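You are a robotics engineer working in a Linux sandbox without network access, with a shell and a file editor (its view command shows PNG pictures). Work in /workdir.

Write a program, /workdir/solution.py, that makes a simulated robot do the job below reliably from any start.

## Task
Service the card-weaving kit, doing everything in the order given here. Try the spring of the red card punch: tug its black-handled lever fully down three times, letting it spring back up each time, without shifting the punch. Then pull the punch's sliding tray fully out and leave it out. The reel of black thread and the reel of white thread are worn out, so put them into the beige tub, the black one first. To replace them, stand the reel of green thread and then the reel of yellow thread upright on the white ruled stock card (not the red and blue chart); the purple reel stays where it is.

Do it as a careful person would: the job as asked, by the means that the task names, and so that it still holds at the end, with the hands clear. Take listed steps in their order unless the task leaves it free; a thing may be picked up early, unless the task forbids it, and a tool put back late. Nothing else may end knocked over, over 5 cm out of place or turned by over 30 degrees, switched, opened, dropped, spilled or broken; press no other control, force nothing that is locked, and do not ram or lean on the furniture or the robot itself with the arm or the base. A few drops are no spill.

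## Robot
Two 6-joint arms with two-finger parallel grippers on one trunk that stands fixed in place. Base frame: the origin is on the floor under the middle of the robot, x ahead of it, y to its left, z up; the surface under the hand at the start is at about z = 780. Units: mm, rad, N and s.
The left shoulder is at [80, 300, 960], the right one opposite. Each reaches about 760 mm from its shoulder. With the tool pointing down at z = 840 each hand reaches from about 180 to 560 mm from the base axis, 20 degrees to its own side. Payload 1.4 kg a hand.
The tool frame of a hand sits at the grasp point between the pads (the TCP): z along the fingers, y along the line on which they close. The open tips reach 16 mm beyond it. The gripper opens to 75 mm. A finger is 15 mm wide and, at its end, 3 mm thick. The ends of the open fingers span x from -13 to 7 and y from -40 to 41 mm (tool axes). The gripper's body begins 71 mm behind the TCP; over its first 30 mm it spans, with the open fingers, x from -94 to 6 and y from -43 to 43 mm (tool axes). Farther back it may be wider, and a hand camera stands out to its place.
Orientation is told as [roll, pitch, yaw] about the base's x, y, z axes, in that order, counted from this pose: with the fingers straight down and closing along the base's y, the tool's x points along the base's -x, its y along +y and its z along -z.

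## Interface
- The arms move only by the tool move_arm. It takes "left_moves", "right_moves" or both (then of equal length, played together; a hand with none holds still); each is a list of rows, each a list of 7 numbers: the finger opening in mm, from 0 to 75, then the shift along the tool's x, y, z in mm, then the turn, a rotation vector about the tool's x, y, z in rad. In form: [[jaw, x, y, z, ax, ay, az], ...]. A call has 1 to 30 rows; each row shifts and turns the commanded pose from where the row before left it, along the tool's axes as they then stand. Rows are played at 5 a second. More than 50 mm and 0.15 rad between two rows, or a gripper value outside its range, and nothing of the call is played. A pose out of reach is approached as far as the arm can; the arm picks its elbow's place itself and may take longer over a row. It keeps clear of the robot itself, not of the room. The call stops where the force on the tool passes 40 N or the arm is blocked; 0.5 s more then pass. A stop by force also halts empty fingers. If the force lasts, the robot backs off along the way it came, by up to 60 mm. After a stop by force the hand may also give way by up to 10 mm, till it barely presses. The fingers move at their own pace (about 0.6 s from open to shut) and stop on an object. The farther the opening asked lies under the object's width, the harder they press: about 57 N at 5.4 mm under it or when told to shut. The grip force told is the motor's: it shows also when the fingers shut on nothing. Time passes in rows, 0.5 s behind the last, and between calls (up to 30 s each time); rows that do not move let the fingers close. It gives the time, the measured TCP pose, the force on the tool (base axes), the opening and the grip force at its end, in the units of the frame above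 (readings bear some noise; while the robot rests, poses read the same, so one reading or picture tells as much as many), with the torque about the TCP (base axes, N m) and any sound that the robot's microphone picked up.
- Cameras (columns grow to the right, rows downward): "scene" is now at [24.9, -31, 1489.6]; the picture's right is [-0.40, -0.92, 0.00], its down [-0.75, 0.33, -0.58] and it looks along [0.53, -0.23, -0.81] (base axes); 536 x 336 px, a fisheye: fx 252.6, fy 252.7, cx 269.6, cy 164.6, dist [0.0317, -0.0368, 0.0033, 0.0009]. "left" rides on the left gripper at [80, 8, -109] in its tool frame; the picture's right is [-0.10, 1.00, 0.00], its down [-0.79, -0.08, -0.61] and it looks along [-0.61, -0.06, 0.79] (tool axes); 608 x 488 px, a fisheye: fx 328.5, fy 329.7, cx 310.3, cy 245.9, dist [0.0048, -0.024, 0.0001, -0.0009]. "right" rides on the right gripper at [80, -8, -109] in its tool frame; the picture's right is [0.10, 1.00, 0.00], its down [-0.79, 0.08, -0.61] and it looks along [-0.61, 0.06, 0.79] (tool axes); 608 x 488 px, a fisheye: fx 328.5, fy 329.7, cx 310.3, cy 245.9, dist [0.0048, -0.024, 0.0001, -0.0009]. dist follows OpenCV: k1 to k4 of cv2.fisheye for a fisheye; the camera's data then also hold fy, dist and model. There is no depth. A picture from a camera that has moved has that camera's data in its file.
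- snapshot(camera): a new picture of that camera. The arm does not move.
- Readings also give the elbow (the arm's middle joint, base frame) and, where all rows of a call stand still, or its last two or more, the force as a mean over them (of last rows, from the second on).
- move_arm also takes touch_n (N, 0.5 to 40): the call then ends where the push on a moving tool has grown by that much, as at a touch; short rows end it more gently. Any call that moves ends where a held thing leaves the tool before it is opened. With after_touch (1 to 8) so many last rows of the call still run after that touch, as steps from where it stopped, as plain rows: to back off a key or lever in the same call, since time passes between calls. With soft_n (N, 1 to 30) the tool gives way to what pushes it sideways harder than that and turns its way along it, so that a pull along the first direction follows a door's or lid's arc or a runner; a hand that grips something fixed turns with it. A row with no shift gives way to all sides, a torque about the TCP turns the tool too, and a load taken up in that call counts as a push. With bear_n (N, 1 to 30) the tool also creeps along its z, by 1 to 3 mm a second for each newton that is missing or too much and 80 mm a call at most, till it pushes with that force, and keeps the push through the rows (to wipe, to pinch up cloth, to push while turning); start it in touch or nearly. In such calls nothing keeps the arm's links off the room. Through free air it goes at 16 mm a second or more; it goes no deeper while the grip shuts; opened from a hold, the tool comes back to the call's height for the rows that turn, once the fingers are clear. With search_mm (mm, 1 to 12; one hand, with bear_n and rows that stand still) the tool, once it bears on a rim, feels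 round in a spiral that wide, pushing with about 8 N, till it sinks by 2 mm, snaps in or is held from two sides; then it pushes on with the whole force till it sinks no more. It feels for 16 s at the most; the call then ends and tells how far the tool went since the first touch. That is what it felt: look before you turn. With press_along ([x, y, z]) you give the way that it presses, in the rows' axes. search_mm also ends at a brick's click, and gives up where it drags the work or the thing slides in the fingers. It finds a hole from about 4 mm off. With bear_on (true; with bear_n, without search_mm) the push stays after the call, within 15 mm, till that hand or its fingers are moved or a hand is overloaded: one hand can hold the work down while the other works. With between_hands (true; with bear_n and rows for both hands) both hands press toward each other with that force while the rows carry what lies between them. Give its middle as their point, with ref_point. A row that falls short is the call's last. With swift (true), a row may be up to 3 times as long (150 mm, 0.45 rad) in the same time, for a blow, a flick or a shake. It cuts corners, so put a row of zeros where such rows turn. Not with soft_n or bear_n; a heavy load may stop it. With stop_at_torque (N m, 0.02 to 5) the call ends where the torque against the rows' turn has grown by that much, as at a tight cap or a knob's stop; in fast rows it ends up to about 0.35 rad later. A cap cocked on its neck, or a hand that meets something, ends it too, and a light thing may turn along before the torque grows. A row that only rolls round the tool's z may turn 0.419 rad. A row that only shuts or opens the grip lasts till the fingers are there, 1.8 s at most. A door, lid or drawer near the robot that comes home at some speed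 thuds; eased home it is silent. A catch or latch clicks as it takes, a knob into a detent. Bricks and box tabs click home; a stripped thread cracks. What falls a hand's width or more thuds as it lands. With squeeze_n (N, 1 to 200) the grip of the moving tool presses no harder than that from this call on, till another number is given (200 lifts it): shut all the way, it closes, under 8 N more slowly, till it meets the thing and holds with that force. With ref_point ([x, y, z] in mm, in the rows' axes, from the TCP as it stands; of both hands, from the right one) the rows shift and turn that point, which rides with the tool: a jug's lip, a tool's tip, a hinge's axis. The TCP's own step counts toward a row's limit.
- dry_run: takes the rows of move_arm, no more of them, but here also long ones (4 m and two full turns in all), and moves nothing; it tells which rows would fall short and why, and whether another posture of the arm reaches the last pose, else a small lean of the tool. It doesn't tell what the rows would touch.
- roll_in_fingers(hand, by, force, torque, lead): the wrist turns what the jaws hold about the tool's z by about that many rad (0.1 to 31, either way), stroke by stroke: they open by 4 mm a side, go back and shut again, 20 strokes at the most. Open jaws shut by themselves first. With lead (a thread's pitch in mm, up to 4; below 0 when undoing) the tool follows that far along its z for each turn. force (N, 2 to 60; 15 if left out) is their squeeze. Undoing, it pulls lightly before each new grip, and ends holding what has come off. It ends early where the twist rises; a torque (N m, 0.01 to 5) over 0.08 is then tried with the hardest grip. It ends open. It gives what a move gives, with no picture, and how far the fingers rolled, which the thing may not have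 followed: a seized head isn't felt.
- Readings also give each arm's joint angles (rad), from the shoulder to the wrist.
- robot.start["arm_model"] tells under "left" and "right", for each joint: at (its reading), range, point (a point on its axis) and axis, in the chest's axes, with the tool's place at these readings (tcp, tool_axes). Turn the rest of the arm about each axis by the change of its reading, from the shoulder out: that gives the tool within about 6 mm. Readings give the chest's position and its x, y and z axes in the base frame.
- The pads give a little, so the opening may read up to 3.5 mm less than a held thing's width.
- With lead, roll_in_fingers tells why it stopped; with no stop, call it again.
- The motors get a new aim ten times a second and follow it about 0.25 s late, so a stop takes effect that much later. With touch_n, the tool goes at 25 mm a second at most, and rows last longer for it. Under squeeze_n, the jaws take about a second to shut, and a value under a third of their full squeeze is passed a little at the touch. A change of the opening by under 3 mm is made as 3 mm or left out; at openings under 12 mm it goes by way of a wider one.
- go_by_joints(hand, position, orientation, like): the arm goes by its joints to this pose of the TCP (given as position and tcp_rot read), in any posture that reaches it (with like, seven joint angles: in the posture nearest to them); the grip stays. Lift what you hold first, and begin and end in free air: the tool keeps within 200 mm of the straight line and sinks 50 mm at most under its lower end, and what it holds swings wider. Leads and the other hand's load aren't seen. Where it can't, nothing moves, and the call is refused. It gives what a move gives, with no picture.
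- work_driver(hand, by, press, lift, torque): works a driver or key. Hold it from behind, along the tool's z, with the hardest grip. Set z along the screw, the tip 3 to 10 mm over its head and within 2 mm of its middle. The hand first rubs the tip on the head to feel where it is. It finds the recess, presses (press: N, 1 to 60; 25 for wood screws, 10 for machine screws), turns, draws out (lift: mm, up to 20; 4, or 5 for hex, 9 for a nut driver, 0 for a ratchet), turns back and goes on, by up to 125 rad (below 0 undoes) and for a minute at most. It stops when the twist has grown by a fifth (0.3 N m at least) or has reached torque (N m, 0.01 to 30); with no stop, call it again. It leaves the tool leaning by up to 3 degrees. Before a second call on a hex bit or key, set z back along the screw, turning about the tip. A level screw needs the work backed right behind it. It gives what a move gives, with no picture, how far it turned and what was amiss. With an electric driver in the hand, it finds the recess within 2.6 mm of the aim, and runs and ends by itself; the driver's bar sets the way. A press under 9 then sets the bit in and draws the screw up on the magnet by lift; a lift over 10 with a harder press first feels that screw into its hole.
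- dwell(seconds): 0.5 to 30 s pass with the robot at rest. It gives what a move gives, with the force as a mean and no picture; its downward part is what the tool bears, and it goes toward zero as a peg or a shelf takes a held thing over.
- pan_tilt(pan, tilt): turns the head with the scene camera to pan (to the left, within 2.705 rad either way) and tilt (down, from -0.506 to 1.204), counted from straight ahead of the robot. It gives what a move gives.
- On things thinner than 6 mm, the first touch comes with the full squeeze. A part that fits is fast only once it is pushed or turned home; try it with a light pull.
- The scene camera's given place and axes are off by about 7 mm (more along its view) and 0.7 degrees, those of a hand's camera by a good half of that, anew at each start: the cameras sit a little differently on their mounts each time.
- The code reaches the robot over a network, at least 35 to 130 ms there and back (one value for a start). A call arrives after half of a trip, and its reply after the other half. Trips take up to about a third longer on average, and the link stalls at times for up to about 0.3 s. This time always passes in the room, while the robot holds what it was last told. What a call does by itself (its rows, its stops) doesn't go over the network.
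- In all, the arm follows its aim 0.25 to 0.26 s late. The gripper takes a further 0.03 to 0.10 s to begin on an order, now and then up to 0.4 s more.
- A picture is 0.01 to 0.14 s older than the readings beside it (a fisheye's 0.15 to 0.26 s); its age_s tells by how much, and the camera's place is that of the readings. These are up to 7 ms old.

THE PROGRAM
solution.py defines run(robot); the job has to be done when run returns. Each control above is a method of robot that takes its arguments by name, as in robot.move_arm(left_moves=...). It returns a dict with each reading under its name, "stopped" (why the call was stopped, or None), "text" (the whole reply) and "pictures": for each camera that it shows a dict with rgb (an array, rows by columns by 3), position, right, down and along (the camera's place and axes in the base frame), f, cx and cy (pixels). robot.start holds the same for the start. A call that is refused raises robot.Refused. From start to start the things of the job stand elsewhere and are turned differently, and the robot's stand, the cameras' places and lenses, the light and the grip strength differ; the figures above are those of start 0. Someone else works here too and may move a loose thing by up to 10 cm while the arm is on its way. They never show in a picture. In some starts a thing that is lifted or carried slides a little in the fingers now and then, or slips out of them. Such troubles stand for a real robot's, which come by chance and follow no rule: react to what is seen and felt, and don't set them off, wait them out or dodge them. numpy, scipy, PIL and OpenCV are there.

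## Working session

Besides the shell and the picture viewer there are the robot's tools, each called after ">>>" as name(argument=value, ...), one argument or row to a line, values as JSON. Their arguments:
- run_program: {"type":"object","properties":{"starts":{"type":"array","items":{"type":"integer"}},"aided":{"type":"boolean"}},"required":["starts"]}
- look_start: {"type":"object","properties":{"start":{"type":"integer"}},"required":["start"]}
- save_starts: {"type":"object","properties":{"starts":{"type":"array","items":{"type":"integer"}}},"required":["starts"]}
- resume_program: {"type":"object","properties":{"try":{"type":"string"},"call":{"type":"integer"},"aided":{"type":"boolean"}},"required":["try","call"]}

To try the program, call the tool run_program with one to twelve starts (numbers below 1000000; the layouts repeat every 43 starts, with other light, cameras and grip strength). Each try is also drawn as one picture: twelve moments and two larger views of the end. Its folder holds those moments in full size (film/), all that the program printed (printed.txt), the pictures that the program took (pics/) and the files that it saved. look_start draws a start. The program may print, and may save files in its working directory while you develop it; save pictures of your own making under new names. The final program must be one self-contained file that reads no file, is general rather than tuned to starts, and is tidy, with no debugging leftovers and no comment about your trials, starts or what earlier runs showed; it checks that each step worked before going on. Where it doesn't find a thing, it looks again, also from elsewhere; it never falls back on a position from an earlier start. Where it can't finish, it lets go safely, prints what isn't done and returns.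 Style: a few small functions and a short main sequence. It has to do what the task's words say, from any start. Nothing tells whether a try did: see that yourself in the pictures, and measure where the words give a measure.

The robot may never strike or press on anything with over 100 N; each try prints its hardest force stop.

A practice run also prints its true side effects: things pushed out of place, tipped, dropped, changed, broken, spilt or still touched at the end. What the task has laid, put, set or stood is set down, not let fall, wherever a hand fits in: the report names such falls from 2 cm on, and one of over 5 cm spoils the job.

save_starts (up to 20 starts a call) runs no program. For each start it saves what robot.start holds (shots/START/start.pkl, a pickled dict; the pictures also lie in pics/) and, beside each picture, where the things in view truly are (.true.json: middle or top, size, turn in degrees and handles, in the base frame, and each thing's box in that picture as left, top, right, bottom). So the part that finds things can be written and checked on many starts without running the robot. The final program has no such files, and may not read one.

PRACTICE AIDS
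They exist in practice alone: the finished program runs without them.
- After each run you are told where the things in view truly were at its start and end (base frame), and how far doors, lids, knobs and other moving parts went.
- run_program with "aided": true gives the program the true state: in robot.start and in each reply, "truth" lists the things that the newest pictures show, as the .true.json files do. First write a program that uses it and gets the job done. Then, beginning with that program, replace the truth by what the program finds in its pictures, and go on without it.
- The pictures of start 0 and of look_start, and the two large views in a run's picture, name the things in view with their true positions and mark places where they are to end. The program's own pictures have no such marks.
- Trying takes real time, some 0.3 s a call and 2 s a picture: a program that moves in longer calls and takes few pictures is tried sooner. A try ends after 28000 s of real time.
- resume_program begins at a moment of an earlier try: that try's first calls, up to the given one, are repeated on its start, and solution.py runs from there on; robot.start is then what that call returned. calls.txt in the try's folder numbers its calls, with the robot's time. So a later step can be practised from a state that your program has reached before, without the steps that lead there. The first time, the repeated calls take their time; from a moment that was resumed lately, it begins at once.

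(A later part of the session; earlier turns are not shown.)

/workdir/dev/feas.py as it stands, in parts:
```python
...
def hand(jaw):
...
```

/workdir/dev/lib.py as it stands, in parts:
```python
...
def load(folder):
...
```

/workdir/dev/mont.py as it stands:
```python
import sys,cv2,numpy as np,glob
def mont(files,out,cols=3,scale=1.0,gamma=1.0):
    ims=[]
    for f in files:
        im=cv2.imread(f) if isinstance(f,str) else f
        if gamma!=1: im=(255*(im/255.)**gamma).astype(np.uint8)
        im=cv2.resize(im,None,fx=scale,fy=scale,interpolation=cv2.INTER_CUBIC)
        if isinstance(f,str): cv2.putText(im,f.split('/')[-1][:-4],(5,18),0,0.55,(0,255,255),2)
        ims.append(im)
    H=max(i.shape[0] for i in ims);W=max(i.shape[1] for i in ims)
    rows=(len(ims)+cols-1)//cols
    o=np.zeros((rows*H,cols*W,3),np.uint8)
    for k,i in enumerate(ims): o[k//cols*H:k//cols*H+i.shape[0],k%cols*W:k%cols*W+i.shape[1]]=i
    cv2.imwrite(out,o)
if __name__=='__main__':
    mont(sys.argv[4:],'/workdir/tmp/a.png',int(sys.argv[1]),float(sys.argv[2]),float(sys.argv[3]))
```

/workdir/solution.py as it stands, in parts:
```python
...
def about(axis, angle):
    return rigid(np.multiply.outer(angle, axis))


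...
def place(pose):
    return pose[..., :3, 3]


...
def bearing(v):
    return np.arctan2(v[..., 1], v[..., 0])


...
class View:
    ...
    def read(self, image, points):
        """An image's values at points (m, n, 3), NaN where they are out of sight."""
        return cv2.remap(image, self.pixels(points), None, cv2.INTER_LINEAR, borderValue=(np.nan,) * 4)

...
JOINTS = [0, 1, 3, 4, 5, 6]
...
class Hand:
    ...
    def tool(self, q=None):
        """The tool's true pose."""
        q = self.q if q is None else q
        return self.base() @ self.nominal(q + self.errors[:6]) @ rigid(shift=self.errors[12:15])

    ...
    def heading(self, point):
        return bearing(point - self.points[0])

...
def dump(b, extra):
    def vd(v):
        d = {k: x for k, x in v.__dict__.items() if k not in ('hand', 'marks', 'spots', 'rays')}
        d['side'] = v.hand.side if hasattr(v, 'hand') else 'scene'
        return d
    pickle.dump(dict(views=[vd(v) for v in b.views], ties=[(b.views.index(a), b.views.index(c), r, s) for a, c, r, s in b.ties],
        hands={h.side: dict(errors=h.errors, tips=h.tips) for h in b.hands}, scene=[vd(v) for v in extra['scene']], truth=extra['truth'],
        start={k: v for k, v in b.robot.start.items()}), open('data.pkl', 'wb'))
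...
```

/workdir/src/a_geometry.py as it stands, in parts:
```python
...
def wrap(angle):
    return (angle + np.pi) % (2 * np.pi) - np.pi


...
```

```bash
cd /workdir; cat src/g_job.py; cat dev/plan.py dev/lib.py
```

```text
# ---------------------------------------------------------------- the punch

def plan_lever(bench):
    """The way to the handle (4 poses), down its arc to a little past the stop, and off it (1 pose)."""
    rest = bench.things["lever"]
    pulled = np.r_[np.linspace(0, LEVER_TRAVEL, 7), LEVER_TRAVEL + rad(2)]
    tilt, follow = grid(rad(np.arange(30, 76, 3)), [0, 0.3, 0.6]).T
    handle = rigid(shift=place(rest @ about(Y, -pulled) @ rigid(shift=-HANDLE * X)))
    arcs = handle @ attitude(bearing(rest[:3, 0]), tilt[:, None] + follow[:, None] * pulled) @ rigid(shift=3 * X)
    paths = np.concatenate([arcs[:, :1] @ rigid(shift=np.outer([-65, -40, -20], Z)), arcs,
                            arcs[:, -1:] @ rigid(shift=-50 * Z)], 1)
    _, hand, index = bench.choose(bench.hands, paths, 5 * np.abs(tilt - 0.75) - 3 * follow, 55,
                                  without(bench.things, "lever"), room=25)
    return hand, paths[index], 55


def lever_angle(bench, hand):
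    """How far down the lever is, going by the hand that holds it."""
    x, _, z = place(np.linalg.inv(bench.things["lever"]) @ hand.tool() @ rigid(shift=-3 * X))
    return np.arctan2(-z, -x)


def tug_lever(bench):
    """Grip the handle, pull it down to its stop and let it spring back."""
    hand, path = bench.approach("lever", lambda: plan_lever(bench))
    if not hand.follow(path[1:4], 2.5) or not 15 < hand.grip(0, 45) < 28:
        raise Failed("the lever's handle was missed")
    for pose in path[4:-2]:
        hand.steer(pose)
    for _ in range(6):
        before = lever_angle(bench, hand)
        hand.steer(path[-2])
        if before > LEVER_TRAVEL - rad(2.5) and lever_angle(bench, hand) < before + rad(0.4):
            break
    if lever_angle(bench, hand) < LEVER_TRAVEL - rad(2.5) or hand.width() < 15:
        raise Failed("the lever did not go fully down")
    hand.grip(55)
    hand.steer(path[-1])


def try_spring(bench):
    bench.inspect("punch")
    for _ in range(3):
        retry(bench, tug_lever)
    bench.approach("lever", lambda: plan_lever(bench))


def plan_tray(bench):
    """The way to the tab (4 poses), out along the runner, and up (1 pose)."""
    tab, left = bench.things["tray"], TRAY_TRAVEL - bench.pulled
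    first, last, hurry, height = grid(rad(np.arange(25, 60, 3)), rad(np.arange(10, 50, 5)), [1, 1.5], [0, 4]).T
    share = np.linspace(0, 1, 7)
    tilts = first[:, None] + (last - first)[:, None] * np.minimum(hurry[:, None] * share, 1)
    pulls = (tab @ rigid(shift=np.outer(height, Z))[:, None] @ rigid(shift=np.outer(-left * share, X))
             @ attitude(0, tilts) @ rigid(shift=(2, 0, -6)))
    paths = np.concatenate([way_in(pulls[:, 0], 42, 0.6)[:, :-1], pulls, way_in(pulls[:, -1], 45, 0)[:, :1]], 1)
    costs = 6 * np.abs(first - last) + 2 * np.abs(first - 0.7) + hurry + height / 4
    _, hand, index = bench.choose(bench.hands, paths, costs, 52, without(bench.things, "tray"), room=15)
    return hand, paths[index], 52


def pull_tray(bench):
    """Pinch the tray's tab, draw it to its stop and see that it stays there."""
    hand, path = bench.approach("tray", lambda: plan_tray(bench))
    if not hand.follow(path[1:4], 2) or not 26 < hand.grip(0, 30) < 40:
        raise Failed("the tray's tab was missed")
    out = -bench.things["punch"][:3, 0]
    for pose in path[4:-1]:
        hand.steer(pose)
    for _ in range(5):
        before = place(hand.tool())
        hand.steer(rigid(shift=4 * out) @ path[-2])
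        if (before - place(path[-2])) @ out > -4 and (place(hand.tool()) - before) @ out < 0.7:
            break
    hand.grip(52)
    hand.steer(path[-1])
    slides = bench.things["punch"] @ rigid(shift=TAB - np.outer(np.arange(0, TRAY_TRAVEL + 6), X))
    tab = rate("tray", [bench.look(hand)], slides)[0][0]
    bench.pulled = (place(tab) - place(slides[0])) @ out
    bench.note("punch", bench.things["punch"])
    if bench.pulled < TRAY_TRAVEL - 6:
        raise Failed("the tray is not fully out")


# ---------------------------------------------------------------- the reels

PICK_JAW, RELEASE_JAW = 46, {"tub": 36, "card": 46}


def standing_error(bench, hand, axes):
    """The least lean at which a hand can set a reel on the card, for each of its axes in the tool's frame."""
    yaw, tilt = grid(YAWS, rad(np.arange(-45, 51, 5))).T
    poses = rigid(shift=place(bench.things["card"]) + 50 * Z) @ attitude(yaw, tilt)
    ups = poses[hand.solve(poses)[1], 2, :3]
    return np.arccos(np.abs(axes @ ups.T).max(1, initial=0).clip(0, 1))


def plan_pick(bench, name, goal):
    """The way to a reel, for a hand and in a hold that can take it to its goal."""
    reel = bench.things[name]
    axis = reel[:3, 2] * np.copysign(1, reel[2, 2])
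    yaw, tilt, lean = grid(YAWS, rad(np.arange(0 if upright(reel) else -45, 56, 5)), rad(np.arange(-24, 25, 8))).T
    turns = attitude(yaw, tilt, lean)
    askew = np.abs(np.arcsin(turns[:, :3, 1] @ axis))
    fair = askew < (0.43 if upright(reel) else 0.15)
    turns, costs = turns[fair], (4 * np.abs(tilt - 0.25) + 6 * np.abs(lean) + 25 * askew)[fair]
    which, along, slant = grid(np.arange(len(turns)), [4, 9, 13] if upright(reel) else [-7, 0, 7], [0, 0.4]).T
    which = which.astype(int)
    goals = rigid(shift=place(reel) + np.outer(along, axis)) @ turns[which] @ rigid(shift=(2, 0, -9))
    costs = costs[which] + np.abs(along - 9 * upright(reel) * (goal == "tub")) / 3 + 2 * slant
    paths, loads, options = way_in(goals, 52, slant), np.linalg.inv(goals) @ reel, []
    things = {**without(bench.things, name), "gripped": reel}
    for hand in bench.hands:
        if goal == "card":
            extra = 400 * standing_error(bench, hand, axis @ turns[:, :3, :3])[which] ** 2
        else:
            extra = max(0, length((place(bench.things["tub"]) - hand.points[0])[:2]) - 690)
        with contextlib.suppress(Failed):
            options.append(bench.choose([hand], paths, costs + extra, PICK_JAW, things, loads=loads))
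    if not options:
        raise Failed(f"no way to grip the {name} reel")
    _, hand, index = min(options, key=lambda option: option[0])
    return hand, paths[index], PICK_JAW


def plan_put(bench, hand, goal):
    """The way to set the held reel on the tub's floor, or upright on the card with room left for a second."""
    if goal == "card":
        exact = np.arctan(hand.load[0, 2] / hand.load[2, 2])
        yaw, tilt = grid(YAWS, exact + rad(np.arange(-20, 21, 5))).T
        spots = grid([-38, -30, -15, 0, 15, 30, 38], [-12, 0, 12], [0])
        costs, spot_costs = 400 * (tilt - exact) ** 2, np.abs(np.abs(spots[:, 0]) - 30) / 5 + np.abs(spots[:, 1]) / 4
        rise, steps, ways = 52, 4, grid([0, 0.4], [0])
    else:
        yaw, tilt = grid(YAWS[::2], rad(np.arange(0, 56, 5))).T
        spots = np.vstack([ring(radius, z, count) for radius, count in ((0, 1), (14, 8), (24, 12)) for z in (3, 9, 15, 25)])
        costs, spot_costs = 4 * np.abs(tilt - 0.25), np.abs(length(spots[:, :2]) - 24) / 3 + (spots[:, 2] / 5) ** 2
        rise, steps, ways = 115, 7, np.array([(0, 0), (0.25, 0.1)])
    which, spot, way = grid(np.arange(len(yaw)), np.arange(len(spots)), np.arange(len(ways))).astype(int).T
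    turns, spots = attitude(yaw, tilt), carry(bench.things[goal], spots)
    spots[:, 2] += bench.floor(spots) - TABLE
    feet = place(turns @ hand.load)
    feet[:, 2] = carry(turns @ hand.load, REEL_BALLS[:, :3])[..., 2].min(1)
    paths = way_in(rigid(shift=spots[spot] - feet[which]) @ turns[which], rise, *ways[way].T, steps)
    _, _, index = bench.choose([hand], paths, costs[which] + spot_costs[spot] + way, RELEASE_JAW[goal], bench.things,
                               loads=np.broadcast_to(hand.load, (len(paths), 4, 4)))
    return hand, paths[index], hand.jaw


def pick(bench, name, goal):
    """Grip a reel and lift it. Returns the hand."""
    hand, path = bench.approach(name, lambda: plan_pick(bench, name, goal))
    if not hand.follow(path[1:], 1.6) or not 20 < hand.grip(0, 20) < 34:
        raise Failed(f"the {name} reel was missed")
    hand.held, hand.load = name, np.linalg.inv(hand.tool()) @ bench.things.pop(name)
    hand.load[1, 3] = 0
    for pose in path[-2::-1]:
        hand.steer(pose)
    bench.feel_load(hand, bench.look(hand))
    return hand


def let_go(bench, hand, jaw):
    bench.things[hand.held], hand.held, hand.load = hand.tool() @ hand.load, None, None
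    hand.grip(jaw)


def put(bench, hand, goal):
    """Set the held reel down at its goal and back off."""
    name = hand.held
    hand, path = bench.approach(goal, lambda: plan_put(bench, hand, goal))
    hand.follow(path[1:], 2)
    if goal == "card":
        for _ in range(4):
            if hand.borne() < TOUCH - 1:
                hand.steer(rigid(shift=-3 * Z) @ hand.tool())
    if hand.width() < 18:
        raise Failed(f"the {name} reel has left the fingers")
    let_go(bench, hand, RELEASE_JAW[goal])
    for pose in path[-2::-1]:
        if pose[2, 3] > hand.tool()[2, 3] + 5:
            hand.steer(pose)
        if goal == "tub" and pose is not None and abs(pose[2, 3] - path[-3][2, 3]) < 1:
            bench.look(hand)
    hand.grip(OPEN)


def arrived(bench, name, goal):
    reel = bench.things[name]
    if goal == "tub":
        return bench.within("tub", place(reel))
    x, y, _ = np.abs(place(np.linalg.inv(bench.things["card"]) @ reel))
    return upright(reel) and x < 63.5 - REEL_RADIUS and y < 38 - REEL_RADIUS


def move_reel(bench, name, goal):
    """Take a reel to its goal and see that it is there."""
    hand = bench.working
    if not (hand and hand.held):
        bench.inspect(name)
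        if arrived(bench, name, goal):
            return
        hand = pick(bench, name, goal)
    put(bench, hand, goal)
    if goal == "card":
        bench.inspect(name)
    if not arrived(bench, name, goal):
        raise Failed(f"the {name} reel is not where it was put")


# ---------------------------------------------------------------- the job

def recover(bench):
    """After a mishap, free the working hand; a reel that it still holds stays in it."""
    hand = bench.working
    if hand is None:
        return
    hand.reading = bench.robot.dwell(seconds=1.5)
    if hand.held and hand.width() < 18:
        name = hand.held
        let_go(bench, hand, PICK_JAW)
        below = place(bench.things[name])
        bench.things[name] = rigid(shift=[*below[:2], bench.floor(below) + REEL_HALF])
    elif not hand.held:
        hand.grip(max(hand.jaw, hand.width() + 16))
    bench.withdraw(hand)


def retry(bench, step, *arguments):
    for left in range(5)[::-1]:
        try:
            return step(bench, *arguments)
        except Failed as trouble:
            print(trouble)
            recover(bench)
            if not left:
                raise


def run(robot):
    bench = Bench(robot)
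    bench.explore()
    try_spring(bench)
    retry(bench, pull_tray)
    for name, goal in (("black", "tub"), ("white", "tub"), ("green", "card"), ("yellow", "card")):
        retry(bench, move_reel, name, goal)
    bench.park(bench.working)
exec(open('/workdir/dev/lib.py').read())
def layout(n):
    D=Data(); D.truth=[]
    src=[json.load(open(f))['things'] for f in glob.glob(f'/workdir/shots/{n}/pics/*.true.json')]
    for f in glob.glob(f'/workdir/runs/00[78]_start{n}/data.pkl'): src.append(pickle.load(open(f,'rb'))['truth'])
    for ts in src:
        for t in ts:
            if not any(u['name']==t['name'] and length(np.subtract(u['centre'],t['centre']))<5 for u in D.truth): D.truth.append(t)
    by=lambda n:[t for t in D.truth if t['name']==n]; T={}
    t=by('card punch lever')[0]; yaw=np.arctan2(t['axis'][0],-t['axis'][1])
    T['punch']=rigid(shift=[*t['pivot'][:2],TABLE])@about(Z,yaw)@rigid(shift=-120*X)
    for nm,k in (('waste tub','tub'),('pasteboard stock card','card')):
        if by(nm): t=by(nm)[0]; T[k]=rigid(Z*rad(t['yaw'] if k=='card' else 0),[*t['centre'][:2],TABLE])
    T['dish']=T['punch']@rigid(shift=[-40,-230,0]); D.T=T; D.reels=[np.array([*t['centre'][:2],np.mean(t['foot_top_z'])]) for t in by('thread spool')]
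    b=Bench(FakeRobot(pickle.load(open(f'/workdir/shots/{n}/start.pkl','rb'))))
    b.things=truth_things(D,'none')
    return b
def gap(t,p,b,table=True): return gaps(t,p,b)[0 if table else 1:].min(0)
def att(p,h):
    yaw=bearing(p[:3,1])-np.pi/2; q=np.linalg.inv(about(Z,yaw))@p
    return f"{h.side[0]} y{np.degrees(wrap(yaw-h.heading(place(p)))):.0f} t{np.degrees(np.arctan2(-p[2,0],-p[2,2])):.0f} l{np.degrees(np.arcsin(p[2,1])):.0f}"
if __name__=='__main__':
  for n in map(int,sys.argv[1:]):
    b=layout(n); out=f'{n}: '; t0=time.time()
    try:
        h,p,j=plan_lever(b); out+=f"lever {att(p[3],h)}>{att(p[-2],h)[-7:-3]} c{gap(without(b.things,'lever'),p,hand_balls(j)).min():.0f} | "
        h,p,j=plan_tray(b); out+=f"tray {att(p[3],h)}>{att(p[-2],h)[-7:-3]} c{gap(without(b.things,'tray'),p,hand_balls(j)).min():.0f} | "
        b.pulled=120; b.note('punch',b.things['punch'])
        for name,goal in (('black','tub'),('white','tub'),('green','card'),('yellow','card')):
            if name not in b.things or goal not in b.things: out+=f'{name} ? | '; continue
            h,p,j=plan_pick(b,name,goal); out+=f"{name} {att(p[-1],h)} c{gap(without(b.things,name),p,hand_balls(j)).min():.0f} "
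            h.load=np.linalg.inv(p[-1])@b.things.pop(name)
            h,p,j=plan_put(b,h,goal); r=p[-1]@h.load; j=RELEASE_JAW[goal]; out+=f"> {att(p[-1],h)} c{gap(b.things,p,hand_balls(j)).min():.0f}/{gap(b.things,p@h.load,REEL_BALLS,False).min():.0f} a{np.degrees(np.arccos(min(1,abs(r[2,2])))):.0f} h{carry(r,REEL_BALLS[:,:3])[:,2].min()-b.floor(place(r)):.0f} | "
            b.things[name]=r; h.load=None
    except Failed as e: out+=f'FAILED {e}'
    print(out,f'{time.time()-t0:.0f}s',flush=True)
import sys, pickle, glob, time, json, os
sys.path.insert(0,'/workdir/dev')
from mont import mont
def source(*names):
    return ''.join(open(f).read() for f in sorted(glob.glob('/workdir/src/*.py')) if not names or os.path.basename(f)[0] in names)
exec(source()); from scipy.optimize import least_squares
np.set_printoptions(precision=2, suppress=True, linewidth=170)
class FakeRobot:
    def __init__(s,start): s.start=start
class Data: pass
def load(folder):
    d=pickle.load(open(folder+'/data.pkl','rb')); D=Data(); D.raw=d
    D.robot=FakeRobot(d['start'])
    D.hands={s:Hand(D.robot,s) for s in ('right','left')}
    for s,h in D.hands.items(): h.errors=d['hands'][s]['errors']; h.tips=d['hands'][s]['tips']
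    def mk(x):
        v=View.__new__(View); v.__dict__.update(x)
        if x['side']!='scene': v.hand=D.hands[x['side']]
        return v
    D.views=[mk(x) for x in d['views']]; D.scene=[mk(x) for x in d['scene']]
    D.ties=[(D.views[a],D.views[b],r,s) for a,b,r,s in d['ties']]
    D.truth=list(d['truth'])
    n=int(folder.split('start')[-1])
    for f in glob.glob(f'/workdir/shots/{n}/pics/*.true.json'):
        for t in json.load(open(f))['things']:
            if not any(u['name']==t['name'] and length(np.subtract(u['centre'],t['centre']))<5 for u in D.truth): D.truth.append(t)
    T={}
    by=lambda n:[t for t in D.truth if t['name']==n]
    t=by('card punch lever')[0]
    yaw=np.arctan2(t['axis'][0],-t['axis'][1])
    T['punch']=rigid(shift=[*t['pivot'][:2],TABLE])@about(Z,yaw)@rigid(shift=-120*X)
    for n,k in (('waste tub','tub'),('bead dish','dish'),('pasteboard stock card','card')):
        if by(n): t=by(n)[0]; T[k]=rigid(Z*rad(t['yaw'] if k=='card' else 0),[*t['centre'][:2],TABLE])
    T.setdefault('dish',T['punch']@rigid(shift=[-40,-230,0]))
    D.T=T; D.reels=[np.array([*t['centre'][:2],np.mean(t['foot_top_z'])]) for t in by('thread spool')]
    return D
def dots(v,pts,im,col,s=1):
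    for u in v.pixels(np.asarray(pts,float)):
        if abs(u).max()<2000: cv2.circle(im,tuple(np.round((u+.5)*s*16-8).astype(int)),10,col,-1,cv2.LINE_AA,4)
def truth_things(D,f):
    G=pickle.load(open(f+'/gauge.pkl','rb')) if os.path.exists(f+'/gauge.pkl') else np.eye(4)
    T={k:G@p for k,p in D.T.items()}; R=carry(G,np.array(D.reels)); loc=carry(np.linalg.inv(T['punch']),R)
    rest=sorted([i for i in range(len(R)) if loc[i,2]<23 and length(loc[i,:2]-[-150,-530])>5],key=lambda i:-loc[i,1])
    for i,c in enumerate(R):
        name=('black' if loc[i,1]>-230 else 'white') if loc[i,2]>23 else 'purple' if i not in rest else ['green','yellow'][rest.index(i)]
        T[name]=rigid(shift=c)
    T['lever']=T['punch']@lever_frame(0); T['tray']=T['punch']@rigid(shift=TAB)
    return T
```

View /workdir/start0/pics/000_scene.png

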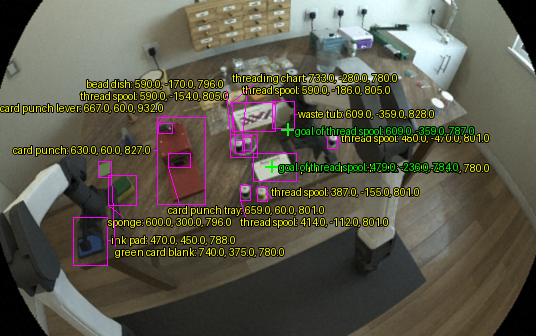

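```bash
cd /workdir; ls runs dev; cat dev/mont.py; cat dev/det.py; cat shots/0/pics/*scene.true.json | python3 -c "import json,sys; [print(t) for t in json.load(sys.stdin)['things']]"
```

```text
dev:
ba.py
ba2.py
cam.py
chk.py
chk2.py
close.pkl
det.py
feas.py
fing.py
fing2.py
fitk.py
fitm.py
fitm2.py
freeba.py
kin.py
lib.py
meas.py
meas2.py
mont.py
p1.py
p2.py
p3.py
plan.py
probe_lib.py
recal.py
stats.py
w0.py
w1.py
w2.py

runs:
002_start1
004_start0
005_start0
006_start0
006_start2
006_start5
006_start9
007_start0
007_start4
008_start1
008_start11
008_start14
008_start19
008_start20
008_start24
008_start28
008_start3
008_start31
008_start7
009_start11
009_start20
010_start0
010_start14
010_start3
import sys,cv2,numpy as np,glob
def mont(files,out,cols=3,scale=1.0,gamma=1.0):
    ims=[]
    for f in files:
        im=cv2.imread(f) if isinstance(f,str) else f
        if gamma!=1: im=(255*(im/255.)**gamma).astype(np.uint8)
        im=cv2.resize(im,None,fx=scale,fy=scale,interpolation=cv2.INTER_CUBIC)
        if isinstance(f,str): cv2.putText(im,f.split('/')[-1][:-4],(5,18),0,0.55,(0,255,255),2)
        ims.append(im)
    H=max(i.shape[0] for i in ims);W=max(i.shape[1] for i in ims)
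    rows=(len(ims)+cols-1)//cols
    o=np.zeros((rows*H,cols*W,3),np.uint8)
    for k,i in enumerate(ims): o[k//cols*H:k//cols*H+i.shape[0],k%cols*W:k%cols*W+i.shape[1]]=i
    cv2.imwrite(out,o)
if __name__=='__main__':
    mont(sys.argv[4:],'/workdir/tmp/a.png',int(sys.argv[1]),float(sys.argv[2]),float(sys.argv[3]))
exec(open('/workdir/dev/lib.py').read())
def spread(hands,step,turns,z):
    xy=grid(np.arange(-100,950,step),np.arange(-1100,1100,step),[z])
    r=np.array([length((xy-h.points[0])[:,:2]) for h in hands]).min(0)
    xy=xy[(r>200)&(r<760)]
    return (rigid(shift=xy)[:,None]@about(Z,np.array(turns,float))).reshape(-1,4,4)
for f in sys.argv[1:]:
    D=load(f); T=truth_things(D,f); hs=[h for h in D.hands.values() if h.tips is not None]
    for v in D.views: v.find_tones(300)
    for v in D.scene: v.find_tones(900)
    out=f[9:]+' '; t0=time.time()
    p,s=fit('punch',D.scene,spread(list(D.hands.values()),16,np.arange(40)*np.pi/20,TABLE),[0,0,.06,8,8,0])
    def rep(n,p,s):
        if n not in T: return f'{n} ? {s:.2f} | '
        d,t=between(T[n],p); a=np.degrees(t[2]) if n=='punch' else (np.degrees(t[2])+90)%180-90 if n=='card' else 0
        return f'{n} {d[0]:.1f} {d[1]:.1f}'+(f' {a:.1f}°' if a else '')+f' {s:.2f} | '
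    out+=rep('punch',p,s)+f'{time.time()-t0:.1f}s '
    p,s=fit('punch',D.views,p[None],[0,0,.04,12,12,0]); out+=rep('punch',p,s)
    for n,step,turns,z in (('tub',10,[0],0),('dish',6,[0],0),('card',12,np.arange(12)*np.pi/12,0),('black',4,[0],25.5),('white',4,[0],25.5),('green',4,[0],21.5),('yellow',4,[0],21.5),('purple',4,[0],21.5)):
        p,s=fit(n,D.views,spread(hs,step,turns,TABLE+z),[0,0,.1*(len(turns)>1),step/2,step/2,0]); out+=rep(n,p,s)
    print(out,f'{time.time()-t0:.0f}s',flush=True)
{'name': 'card punch lever', 'centre': [667.0, 60.0, 932.0], 'handles': [[637.0, 60.0, 969.0]], 'moves': 'turns', 'axis': [0.0, -1.0, 0.0], 'pivot': [750.0, 60.0, 863.0], 'now': -0.0, 'shut_open': [0.0, 36.0], 'box': [158, 123, 172, 133]}
{'name': 'card punch tray', 'centre': [659.0, 60.0, 801.0], 'handles': [[605.0, 60.0, 816.0]], 'moves': 'slides', 'axis': [-1.0, 0.0, 0.0], 'now': 0.0, 'shut_open': [0.0, 120.0], 'box': [168, 153, 190, 167]}
{'name': 'thread spool', 'centre': [590.0, -154.0, 805.0], 'size': [28.0, 28.0, 43.0], 'yaw': -90.0, 'tilt': 0, 'foot_top_z': [784.0, 827.0], 'box': [235, 140, 244, 153]}
{'name': 'waste tub', 'centre': [609.0, -359.0, 828.0], 'size': [124.0, 121.0, 95.0], 'yaw': -3.0, 'tilt': 0, 'foot_top_z': [780.0, 875.0], 'box': [272, 101, 294, 128]}
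{'name': 'thread spool', 'centre': [590.0, -186.0, 805.0], 'size': [28.0, 28.0, 43.0], 'yaw': -90.0, 'tilt': 0, 'foot_top_z': [784.0, 827.0], 'box': [242, 137, 251, 150]}
{'name': 'thread spool', 'centre': [414.0, -112.0, 801.0], 'size': [28.0, 28.0, 43.0], 'yaw': -168.0, 'tilt': 0, 'foot_top_z': [780.0, 823.0], 'box': [240, 185, 250, 200]}
{'name': 'pasteboard stock card', 'centre': [479.0, -236.0, 780.0], 'size': [127.0, 76.0, 1.0], 'yaw': -92.0, 'tilt': 0, 'foot_top_z': [780.0, 781.0], 'box': [253, 153, 296, 181]}
{'name': 'thread spool', 'centre': [387.0, -155.0, 801.0], 'size': [28.0, 28.0, 43.0], 'yaw': -90.0, 'tilt': 0, 'foot_top_z': [780.0, 823.0], 'box': [257, 187, 267, 201]}
{'name': 'ink pad', 'centre': [470.0, 450.0, 788.0], 'size': [110.0, 144.0, 16.0], 'yaw': -90.0, 'tilt': 0, 'foot_top_z': [780.0, 796.0], 'box': [73, 217, 107, 265]}
{'name': 'thread spool', 'centre': [480.0, -470.0, 801.0], 'size': [28.0, 28.0, 43.0], 'yaw': -90.0, 'tilt': 0, 'foot_top_z': [780.0, 823.0], 'box': [327, 134, 337, 148]}
{'name': 'sponge', 'centre': [600.0, 300.0, 796.0], 'corners': [[643.0, 268.0, 783.0], [613.0, 352.0, 783.0], [557.0, 332.0, 797.0], [587.0, 248.0, 809.0]], 'top_z': 812.0, 'box': [108, 175, 136, 205]}
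{'name': 'bead dish', 'centre': [590.0, -170.0, 796.0], 'size': [96.0, 94.0, 33.0], 'yaw': -90.0, 'tilt': 0, 'foot_top_z': [780.0, 813.0], 'box': [230, 134, 257, 157]}
{'name': 'rubber stamp', 'centre': [630.0, 470.0, 819.0], 'size': [62.0, 32.0, 78.0], 'yaw': -90.0, 'tilt': 0, 'foot_top_z': [780.0, 858.0], 'handles': [[630.0, 470.0, 841.0]]}
{'name': 'threading chart', 'centre': [733.0, -280.0, 780.0], 'corners': [[795.0, -194.0, 780.0], [677.0, -190.0, 780.0], [671.0, -365.0, 780.0], [789.0, -370.0, 780.0]], 'top_z': 780.0, 'own_corners': [[677.0, -190.0, 780.0], [671.0, -365.0, 780.0], [789.0, -370.0, 780.0], [795.0, -194.0, 780.0]], 'lies_open': 1.0, 'box': [232, 102, 275, 131]}
{'name': 'green card blank', 'centre': [740.0, 375.0, 780.0], 'size': [58.0, 61.0, 1.0], 'yaw': -95.0, 'tilt': 0, 'foot_top_z': [780.0, 781.0], 'box': [98, 161, 111, 177]}
{'name': 'card punch', 'centre': [630.0, 60.0, 827.0], 'size': [110.0, 300.0, 95.0], 'yaw': -90.0, 'tilt': 0, 'foot_top_z': [780.0, 875.0], 'box': [157, 117, 205, 204]}
```

```bash
cd /workdir; cat > dev/spy.py <<'EOF'


# ---- development logging
import sys, time, pickle, traceback
np.set_printoptions(precision=1, suppress=True, linewidth=200)
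_log = open('log.txt', 'w'); _S = dict(n=0, bench=None, pics=0, clock=0)
def L(*a): print(*a, file=_log, flush=True)
def _att(p, h):
    yaw = bearing(p[:3, 1]) - np.pi / 2; q = np.linalg.inv(about(Z, yaw)) @ p
    return f"{place(p)} y{np.degrees(wrap(yaw - h.heading(place(p)))):.0f} t{np.degrees(np.arctan2(-p[2,0], -p[2,2])):.0f} l{np.degrees(np.arcsin(p[2,1])):.0f}"
def _where():
    f = sys._getframe(2); names = []
    while f:
        n = f.f_code.co_name
        if n == 'run': break
        if n not in ('play', 'glide', 'call', 'retry', '<lambda>', 'wrapper'): names.append(n)
        f = f.f_back
    return '>'.join(names[::-1])
class _Spy:
    def __init__(s, robot): s._r = robot; s.start = robot.start; s.Refused = robot.Refused
    def __getattr__(s, name):
        def call(**k):
            r = getattr(s._r, name)(**k); _S['n'] += 1
            b = _S['bench']
            if name == 'snapshot':
                _S['pics'] += 1; L(f"#{_S['n']} picture {_S['pics']} {k['camera']} {_where()}")
                if 'truth' in r: _S.setdefault('truths', {})[_S['n']] = r['truth']
            elif name == 'move_arm' and b:
                side = 'left' if 'left_moves' in k else 'right'; h = _S['hands'][side]; _S['clock'] = r['clock']
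                q = np.array(r[side + '_joint angles'])[JOINTS] + h.slack
                L(f"#{_S['n']} {r['clock']:.0f}s {_where()} {side[0]} n{len(k[side + '_moves'])} {_att(h.tool(q), h)} F{np.array(r[side + '_wrist_force'])} w{r[side + '_gripper_width']} g{r[side + '_grip_force']}"
                  + (f" STOP {r['stopped']}" if r['stopped'] else '') + ''.join(' |' + l for l in r['text'].split('\n') if 'sound' in l.lower() or 'heard' in l.lower()))
            return r
        return call
def _patch(owner, name, after):
    old = getattr(owner, name) if isinstance(owner, type) else owner[name]
    def wrapper(*a, **k):
        t = time.process_time(); r = old(*a, **k); after(r, time.process_time() - t, *a, **k); return r
    setattr(owner, name, wrapper) if isinstance(owner, type) else owner.__setitem__(name, wrapper)
def _init(r, t, b, robot): _S['bench'] = b; _S['hands'] = {h.side: h for h in b.hands}
_patch(Bench, '__init__', _init)
def _fit(r, t, name, views, poses, *a):
    b = _S['bench']; old = b.things.get(name)
    L(f"   fit {name} v{len(views)} n{len(poses)} {place(r[0])} yaw{np.degrees(bearing(r[0][:3,0])):.0f} up{r[0][2,2]:.2f} s{r[1]:.2f}" + (f" moved {place(r[0]) - place(old)}" if old is not None else '') + f" {t:.1f}s")
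_patch(globals(), 'fit', _fit)
for _n in ('plan_lever', 'plan_tray', 'plan_pick', 'plan_put'):
    _patch(globals(), _n, lambda r, t, *a, _n=_n, **k: L(f"   {_n} {[x for x in a if isinstance(x, str)]} {r[0].side} {_att(r[1][0], r[0])} .. {_att(r[1][3], r[0])} .. {_att(r[1][-1], r[0])} {t:.1f}s"))
def _look(r, t, b, hand):
    r.log = dict(n=_S['n'], things=dict(b.things), tool=hand.tool(), load=hand.load, held=hand.held, pose=r.pose.copy())
    L(f"   view {len(b.views) - 1} ties {sum(x[0] is r for x in b.ties)} {t:.1f}s")
_patch(Bench, 'look', _look)
_run = run
def run(robot):
    t = time.process_time()
    try:
        _run(_Spy(robot))
    except Exception:
        print(traceback.format_exc()[-700:]); L(traceback.format_exc())
    b = _S['bench']
    print(f"calls {_S['n']} pictures {_S['pics']} cpu {time.process_time() - t:.0f}")
    index = {id(v): i for i, v in enumerate(b.views)}
    views = [{**{k: x for k, x in v.__dict__.items() if k not in ('hand', 'tones', 'matches', 'marks')}, 'side': v.hand.side} for v in b.views]
    for v in views: v['rgb'] = cv2.imencode('.png', v['rgb'])[1]; v['free'] = cv2.imencode('.png', v['free'])[1]
    pickle.dump(dict(start=robot.start, views=views, things=b.things, truths=_S.get('truths'), ties=[(index[id(a)], index[id(c)], r, s) for a, c, r, s in b.ties],
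                     hands={s: dict(errors=h.errors, tips=h.tips) for s, h in _S['hands'].items()}), open('bench.pkl', 'wb'))
EOF
cat > dev/build.sh <<'EOF'
#!/bin/sh
cd /workdir; cat src/*.py > solution.py; [ "$1" = clean ] || cat dev/spy.py >> solution.py; python3 -c "import ast;ast.parse(open('/workdir/solution.py').read())"
EOF
chmod +x dev/build.sh; dev/build.sh; sed -i 's/ - 690)/ - 600)/' src/g_job.py; dev/build.sh; df -h /workdir | tail -1; du -sh runs
```

```text
/dev/vda        252G  2.4G   79G   3% /
863M	runs
```

>>> run_program(
  starts=[0],
  aided=true,
)

```text
start 0: the program ran to its end; ended at 228 s after 149 calls; force stops 0; side effects: none; picture: runs/011_start0/film.png
truly, at the start (base frame, mm): card punch lever middle [667.0, 60.0, 932.0], turned to -0.0 degrees (shut 0.0, open 36.0); card punch tray middle [659.0, 60.0, 801.0], slid to 0.0 (shut 0.0, open 120.0); thread spool middle [590.0, -154.0, 805.0], turned -90.0 degrees; waste tub middle [609.0, -359.0, 828.0], turned -3.0 degrees; thread spool middle [590.0, -186.0, 805.0], turned -90.0 degrees; thread spool middle [414.0, -112.0, 801.0], turned -168.0 degrees; pasteboard stock card middle [479.0, -236.0, 780.0], turned -92.0 degrees; thread spool middle [387.0, -155.0, 801.0], turned -90.0 degrees; ink pad middle [470.0, 450.0, 788.0], turned -90.0 degrees; thread spool middle [480.0, -470.0, 801.0], turned -90.0 degrees; sponge middle [600.0, 300.0, 796.0]; bead dish middle [590.0, -170.0, 796.0], turned -90.0 degrees; rubber stamp middle [630.0, 470.0, 819.0], turned -90.0 degrees; threading chart middle [733.0, -280.0, 780.0], its own corners [[677.0, -190.0, 780.0], [671.0, -365.0, 780.0], [789.0, -370.0, 780.0], [795.0, -194.0, 780.0]], 100% lying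 open; green card blank middle [740.0, 375.0, 780.0], turned -95.0 degrees; card punch middle [630.0, 60.0, 827.0], turned -90.0 degrees
truly, at the end (base frame, mm): card punch lever middle [667.0, 60.0, 932.0], turned to -0.0 degrees (shut 0.0, open 36.0); card punch tray middle [659.0, 60.0, 801.0], slid to 0.0 (shut 0.0, open 120.0); thread spool middle [590.0, -154.0, 805.0], turned -90.0 degrees; waste tub middle [609.0, -359.0, 828.0], turned -3.0 degrees; thread spool middle [590.0, -186.0, 805.0], turned -90.0 degrees; thread spool middle [414.0, -112.0, 801.0], turned -168.0 degrees; pasteboard stock card middle [479.0, -236.0, 780.0], turned -92.0 degrees; thread spool middle [387.0, -155.0, 801.0], turned -90.0 degrees; card punch middle [630.0, 60.0, 827.0], turned -90.0 degrees; card punch ram middle [729.0, 60.0, 839.0], slid to -0.0 (shut 0.0, open 10.0); thread spool middle [480.0, -470.0, 801.0], turned -90.0 degrees; bead dish middle [590.0, -170.0, 796.0], turned -90.0 degrees; sponge middle [600.0, 300.0, 796.0]; lace bobbin bag middle [779.0, -133.0, 789.0], turned -90.0 degrees; pliers middle [842.0, 253.0, 788.0], turned 10.0 degrees; green card blank middle [740.0, 375.0, 780.0], turned -95.0 degrees
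truly, parts that move: card punch lever turns from 0 (shut) to 36 (open) degrees: -0 at the start, -0 to -0 on the way, -0 at the end; card punch tray slides from 0 (shut) to 120 (open) mm: 0 at the start, 0 to 0 on the way, 0 at the end; card punch ram slides from 0 (shut) to 10 (open) mm: -0 at the start, -0 to -0 on the way, -0 at the end; bead box lid turns from 0 (shut) to 170 (open) degrees: -0 at the start, -0 to -0 on the way, -0 at the end
the lever's handle was missed
the lever's handle was missed
the lever's handle was missed
the lever's handle was missed
the lever's handle was missed
Traceback (most recent call last):
  File "solution.py", line 1139, in run
    _run(_Spy(robot))
    ~~~~^^^^^^^^^^^^^
  File "solution.py", line 1079, in run
    try_spring(bench)
    ~~~~~~~~~~^^^^^^^
  File "solution.py", line 880, in try_spring
    retry(bench, tug_lever)
    ~~~~~^^^^^^^^^^^^^^^^^^
  File "solution.py", line 1068, in retry
    return step(bench, *arguments)
  File "solution.py", line 863, in tug_lever
    raise Failed("the lever's handle was missed")
<run_path>.Failed: the lever's handle was missed

calls 149 pictures 25 cpu 21
```

```bash
cd /workdir/runs/011_start0; grep -v "survey" log.txt | cut -c1-210 | sed -n '20,95p'
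```

```text
   view 12 ties 3 0.4s
   view 13 ties 6 0.3s
   view 14 ties 6 0.4s
   view 15 ties 5 0.4s
   fit punch v16 n11560 [641.6  66.7 780. ] yaw-0 up1.00 s0.93 moved [10.3  8.6  0. ] 1.2s
   fit tub v16 n17242 [ 624.8 -355.2  780. ] yaw0 up1.00 s0.72 0.7s
   fit dish v16 n47805 [ 604.1 -165.3  780. ] yaw0 up1.00 s0.76 1.0s
   fit card v16 n143880 [ 491.6 -230.9  780. ] yaw88 up1.00 s0.94 1.1s
   fit black v16 n107379 [ 601.6 -148.9  805.5] yaw0 up1.00 s0.75 0.8s
   fit white v16 n107379 [ 601.8 -180.8  805.5] yaw0 up1.00 s0.80 0.8s
   fit green v16 n107379 [ 425.6 -106.6  801.5] yaw0 up1.00 s0.80 1.0s
   fit yellow v16 n107379 [ 398.6 -150.1  801.5] yaw0 up1.00 s0.79 1.0s
   fit purple v16 n107379 [ 492.3 -466.1  801.5] yaw0 up1.00 s0.76 0.9s
#60 94s try_spring>inspect>view_point>travel l n12 [573.8 188.5 958. ] y-47 t35 l0 F[-11.3   0.7  -3.8] w74.9 g0.0
#62 picture 19 left try_spring>inspect>refresh>look>view
   view 16 ties 6 0.5s
   fit punch v1 n1 [642.9  68.8 780. ] yaw-0 up1.00 s0.78 moved [1.2 2.1 0. ] 0.1s
   plan_lever [] left [ 584.6   68.9 1013.1] y24 t48 l0 .. [632.9  68.8 969.7] y22 t48 l0 .. [546.8  69.  883.6] y25 t71 l0 0.2s
#63 98s try_spring>tug_lever>approach>travel l n11 [ 587.    71.7 1021.1] y23 t49 l-1 F[ 0.5 -0.8  2.6] w74.9 g0.0
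#64 100s try_spring>tug_lever>approach>grip l n5 [ 587.5   71.9 1017.4] y23 t48 l-0 F[-2.8  2.6 -1.5] w55.1 g0.1
#65 102s try_spring>tug_lever>approach>steer l n3 [ 584.8   68.8 1011.3] y24 t48 l-0 F[ 3.1 -0.7  1.5] w55.1 g0.1
#67 picture 20 left try_spring>tug_lever>approach>refresh>look>view
   view 17 ties 5 0.5s
   fit lever v1 n1 [755.6  65.7 863. ] yaw-0 up0.76 s0.88 moved [-7.3 -2.9  0. ] 0.0s
#68 104s try_spring>tug_lever>follow>steer l n4 [592.7  67.8 995. ] y23 t47 l0 F[ 0.7 -1.3  1.4] w55.1 g0.0
#69 106s try_spring>tug_lever>follow>steer l n4 [610.3  63.7 985.9] y23 t48 l0 F[-7.4  4.1 -2.7] w55.1 g0.0
#70 107s try_spring>tug_lever>follow>steer l n4 [625.2  66.4 969.9] y22 t48 l0 F[-8.2  4.  -1.3] w55.1 g0.0
#71 110s try_spring>tug_lever>grip l n5 [627.5  67.7 970.7] y22 t48 l0 F[-8.4  4.8  0.3] w33.8 g46.4
#73 114s try_spring>recover>grip l n5 [626.7  67.  969.9] y22 t48 l0 F[-0.8  0.1  0.9] w49.7 g0.0
#74 116s try_spring>recover>withdraw>steer l n4 [614.6  69.  968.3] y22 t50 l0 F[ 0.7  1.5 -1.3] w49.7 g0.0
#75 117s try_spring>recover>withdraw>steer l n5 [596.5  66.3 990.7] y24 t53 l0 F[10.4 -5.5  2. ] w49.7 g0.0
#76 119s try_spring>recover>withdraw>steer l n4 [582.2  68.6 999.3] y24 t55 l0 F[ 7.5 -3.1  2.2] w49.7 g0.0
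#77 120s try_spring>recover>withdraw>steer l n4 [ 567.3   68.9 1009.9] y25 t58 l0 F[ 5.  -3.4  1. ] w49.7 g0.0
#78 121s try_spring>recover>withdraw>steer l n4 [ 551.1   67.2 1021. ] y26 t60 l1 F[ 6.4 -4.5  1.9] w49.7 g0.0
   plan_lever [] left [ 577.3   66.  1013.1] y24 t48 l0 .. [625.6  65.9 969.7] y22 t48 l0 .. [539.5  66.1 883.6] y26 t71 l0 0.2s
#79 123s try_spring>tug_lever>approach>travel l n4 [ 578.7   67.5 1017. ] y24 t49 l0 F[-7.3  4.4 -4.1] w49.7 g0.1
#80 125s try_spring>tug_lever>approach>grip l n5 [ 577.3   63.9 1017.2] y24 t49 l0 F[ 0.2 -0.4  0.5] w54.7 g0.1
#81 126s try_spring>tug_lever>approach>steer l n3 [ 578.5   66.8 1015.6] y24 t48 l-0 F[ 5.3 -3.5  3.3] w54.7 g0.1
#83 picture 21 left try_spring>tug_lever>approach>refresh>look>view
   view 18 ties 5 0.5s
   fit lever v1 n1 [751.1  65.1 863. ] yaw-0 up0.76 s0.91 moved [-4.5 -0.6  0. ] 0.0s
#84 130s try_spring>tug_lever>follow>steer l n4 [586.7  66.4 993.4] y24 t47 l0 F[-6.3  4.3 -1.8] w54.7 g0.0
#85 131s try_spring>tug_lever>follow>steer l n4 [608.4  65.6 984. ] y23 t48 l-0 F[-10.6   6.4  -4.5] w54.7 g0.1
#86 132s try_spring>tug_lever>follow>steer l n4 [621.2  65.2 969.6] y22 t48 l-0 F[-10.9   4.9  -2.7] w54.7 g0.1
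#87 134s try_spring>tug_lever>grip l n5 [622.9  67.4 969.3] y23 t48 l0 F[-5.7  3.  -0.1] w33.8 g46.9
#89 139s try_spring>recover>grip l n5 [622.1  66.8 969.7] y23 t48 l0 F[-0.4 -0.7 -0.2] w49.7 g0.1
#90 141s try_spring>recover>withdraw>steer l n4 [611.1  68.7 970.2] y23 t49 l0 F[ 6.3 -2.5  1.3] w49.7 g0.2
#91 142s try_spring>recover>withdraw>steer l n5 [591.6  67.  987.7] y24 t53 l0 F[ 6.8 -4.   2.6] w49.7 g0.0
#92 144s try_spring>recover>withdraw>steer l n4 [ 577.4   67.1 1000.4] y24 t55 l0 F[ 5.5 -4.   2.2] w49.7 g0.1
#93 145s try_spring>recover>withdraw>steer l n4 [ 562.2   69.4 1008.8] y25 t57 l0 F[ 6.5 -3.9  1.3] w49.7 g0.1
#94 146s try_spring>recover>withdraw>steer l n4 [ 548.5   67.4 1020.7] y26 t60 l0 F[ 4.7 -1.6  0.5] w49.7 g0.0
   plan_lever [] left [ 575.    65.5 1015.7] y24 t45 l0 .. [621.   65.4 969.8] y23 t45 l0 .. [535.8  65.6 886.1] y26 t68 l0 0.2s
#95 148s try_spring>tug_lever>approach>travel l n5 [ 576.5   67.1 1020.5] y24 t46 l-0 F[-0.8  0.6  0.1] w49.7 g0.1
#96 150s try_spring>tug_lever>approach>grip l n5 [ 575.7   65.4 1020.4] y24 t46 l-0 F[-3.6  1.4 -1.4] w54.7 g0.0
#97 151s try_spring>tug_lever>approach>steer l n3 [ 575.    64.9 1017.6] y24 t45 l-0 F[ 1.  -1.3  1.6] w54.7 g0.0
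#99 picture 22 left try_spring>tug_lever>approach>refresh>look>view
   view 19 ties 6 0.5s
   fit white v1 n1 [ 606.6 -178.3  805.5] yaw0 up1.00 s0.36 moved [4.8 2.6 0. ] 0.0s
   fit white v1 n4225 [ 602.5 -146.3  805.5] yaw0 up1.00 s0.62 moved [ 0.7 34.5  0. ] 0.0s
   fit black v1 n1 [ 601.5 -147.4  805.5] yaw0 up1.00 s0.68 moved [-0.2  1.5  0. ] 0.0s
   fit lever v1 n1 [747.2  65.2 863. ] yaw-0 up0.76 s0.87 moved [-3.8  0.   0. ] 0.0s
   plan_lever [] left [ 571.2   65.5 1015.7] y25 t45 l0 .. [617.2  65.4 969.8] y23 t45 l0 .. [531.9  65.6 886.1] y26 t68 l0 0.2s
#100 154s try_spring>tug_lever>approach>travel l n3 [ 573.5   64.6 1012.1] y24 t45 l0 F[-2.9  0.9 -2.1] w54.7 g0.1
#101 155s try_spring>tug_lever>approach>grip l n5 [ 574.2   65.5 1012.2] y24 t45 l-0 F[ 1.6 -1.4  0.3] w54.7 g0.0
#102 157s try_spring>tug_lever>approach>steer l n3 [ 573.2   64.8 1011.9] y24 t45 l0 F[ 5.2 -3.8  1.1] w54.7 g0.0
#104 picture 23 left try_spring>tug_lever>approach>refresh>look>view
   view 20 ties 6 0.6s
   fit white v1 n1 [ 603.5 -147.4  805.5] yaw0 up1.00 s0.60 moved [ 0.9 -1.   0. ] 0.1s
   fit white v1 n4225 [ 603.4 -147.3  805.5] yaw0 up1.00 s0.60 moved [ 0.9 -1.   0. ] 0.0s
   fit black v1 n1 [ 602.1 -148.3  805.5] yaw0 up1.00 s0.69 moved [ 0.7 -0.9  0. ] 0.0s
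   fit lever v1 n1 [747.4  71.7 863. ] yaw-0 up0.76 s0.88 moved [0.2 6.5 0. ] 0.0s
#105 160s try_spring>tug_lever>follow>steer l n4 [ 582.7   73.2 1007.6] y24 t45 l-0 F[-6.   3.5 -2.4] w54.7 g0.1
#106 161s try_spring>tug_lever>follow>steer l n3 [ 589.7   72.  1001.2] y23 t45 l-0 F[-0.5 -0.1  1. ] w54.7 g0.1
#107 162s try_spring>tug_lever>follow>steer l n4 [603.7  71.5 982.2] y23 t45 l0 F[-12.5   7.2  -4.5] w54.7 g0.1
#108 164s try_spring>tug_lever>follow>steer l n4 [616.7  71.5 972.3] y22 t45 l-0 F[ 1.1 -1.8  1.6] w54.7 g0.0
#109 165s try_spring>tug_lever>follow>steer l n3 [618.   71.7 968.1] y22 t45 l0 F[-7.4  3.7 -1.9] w54.7 g0.0
```

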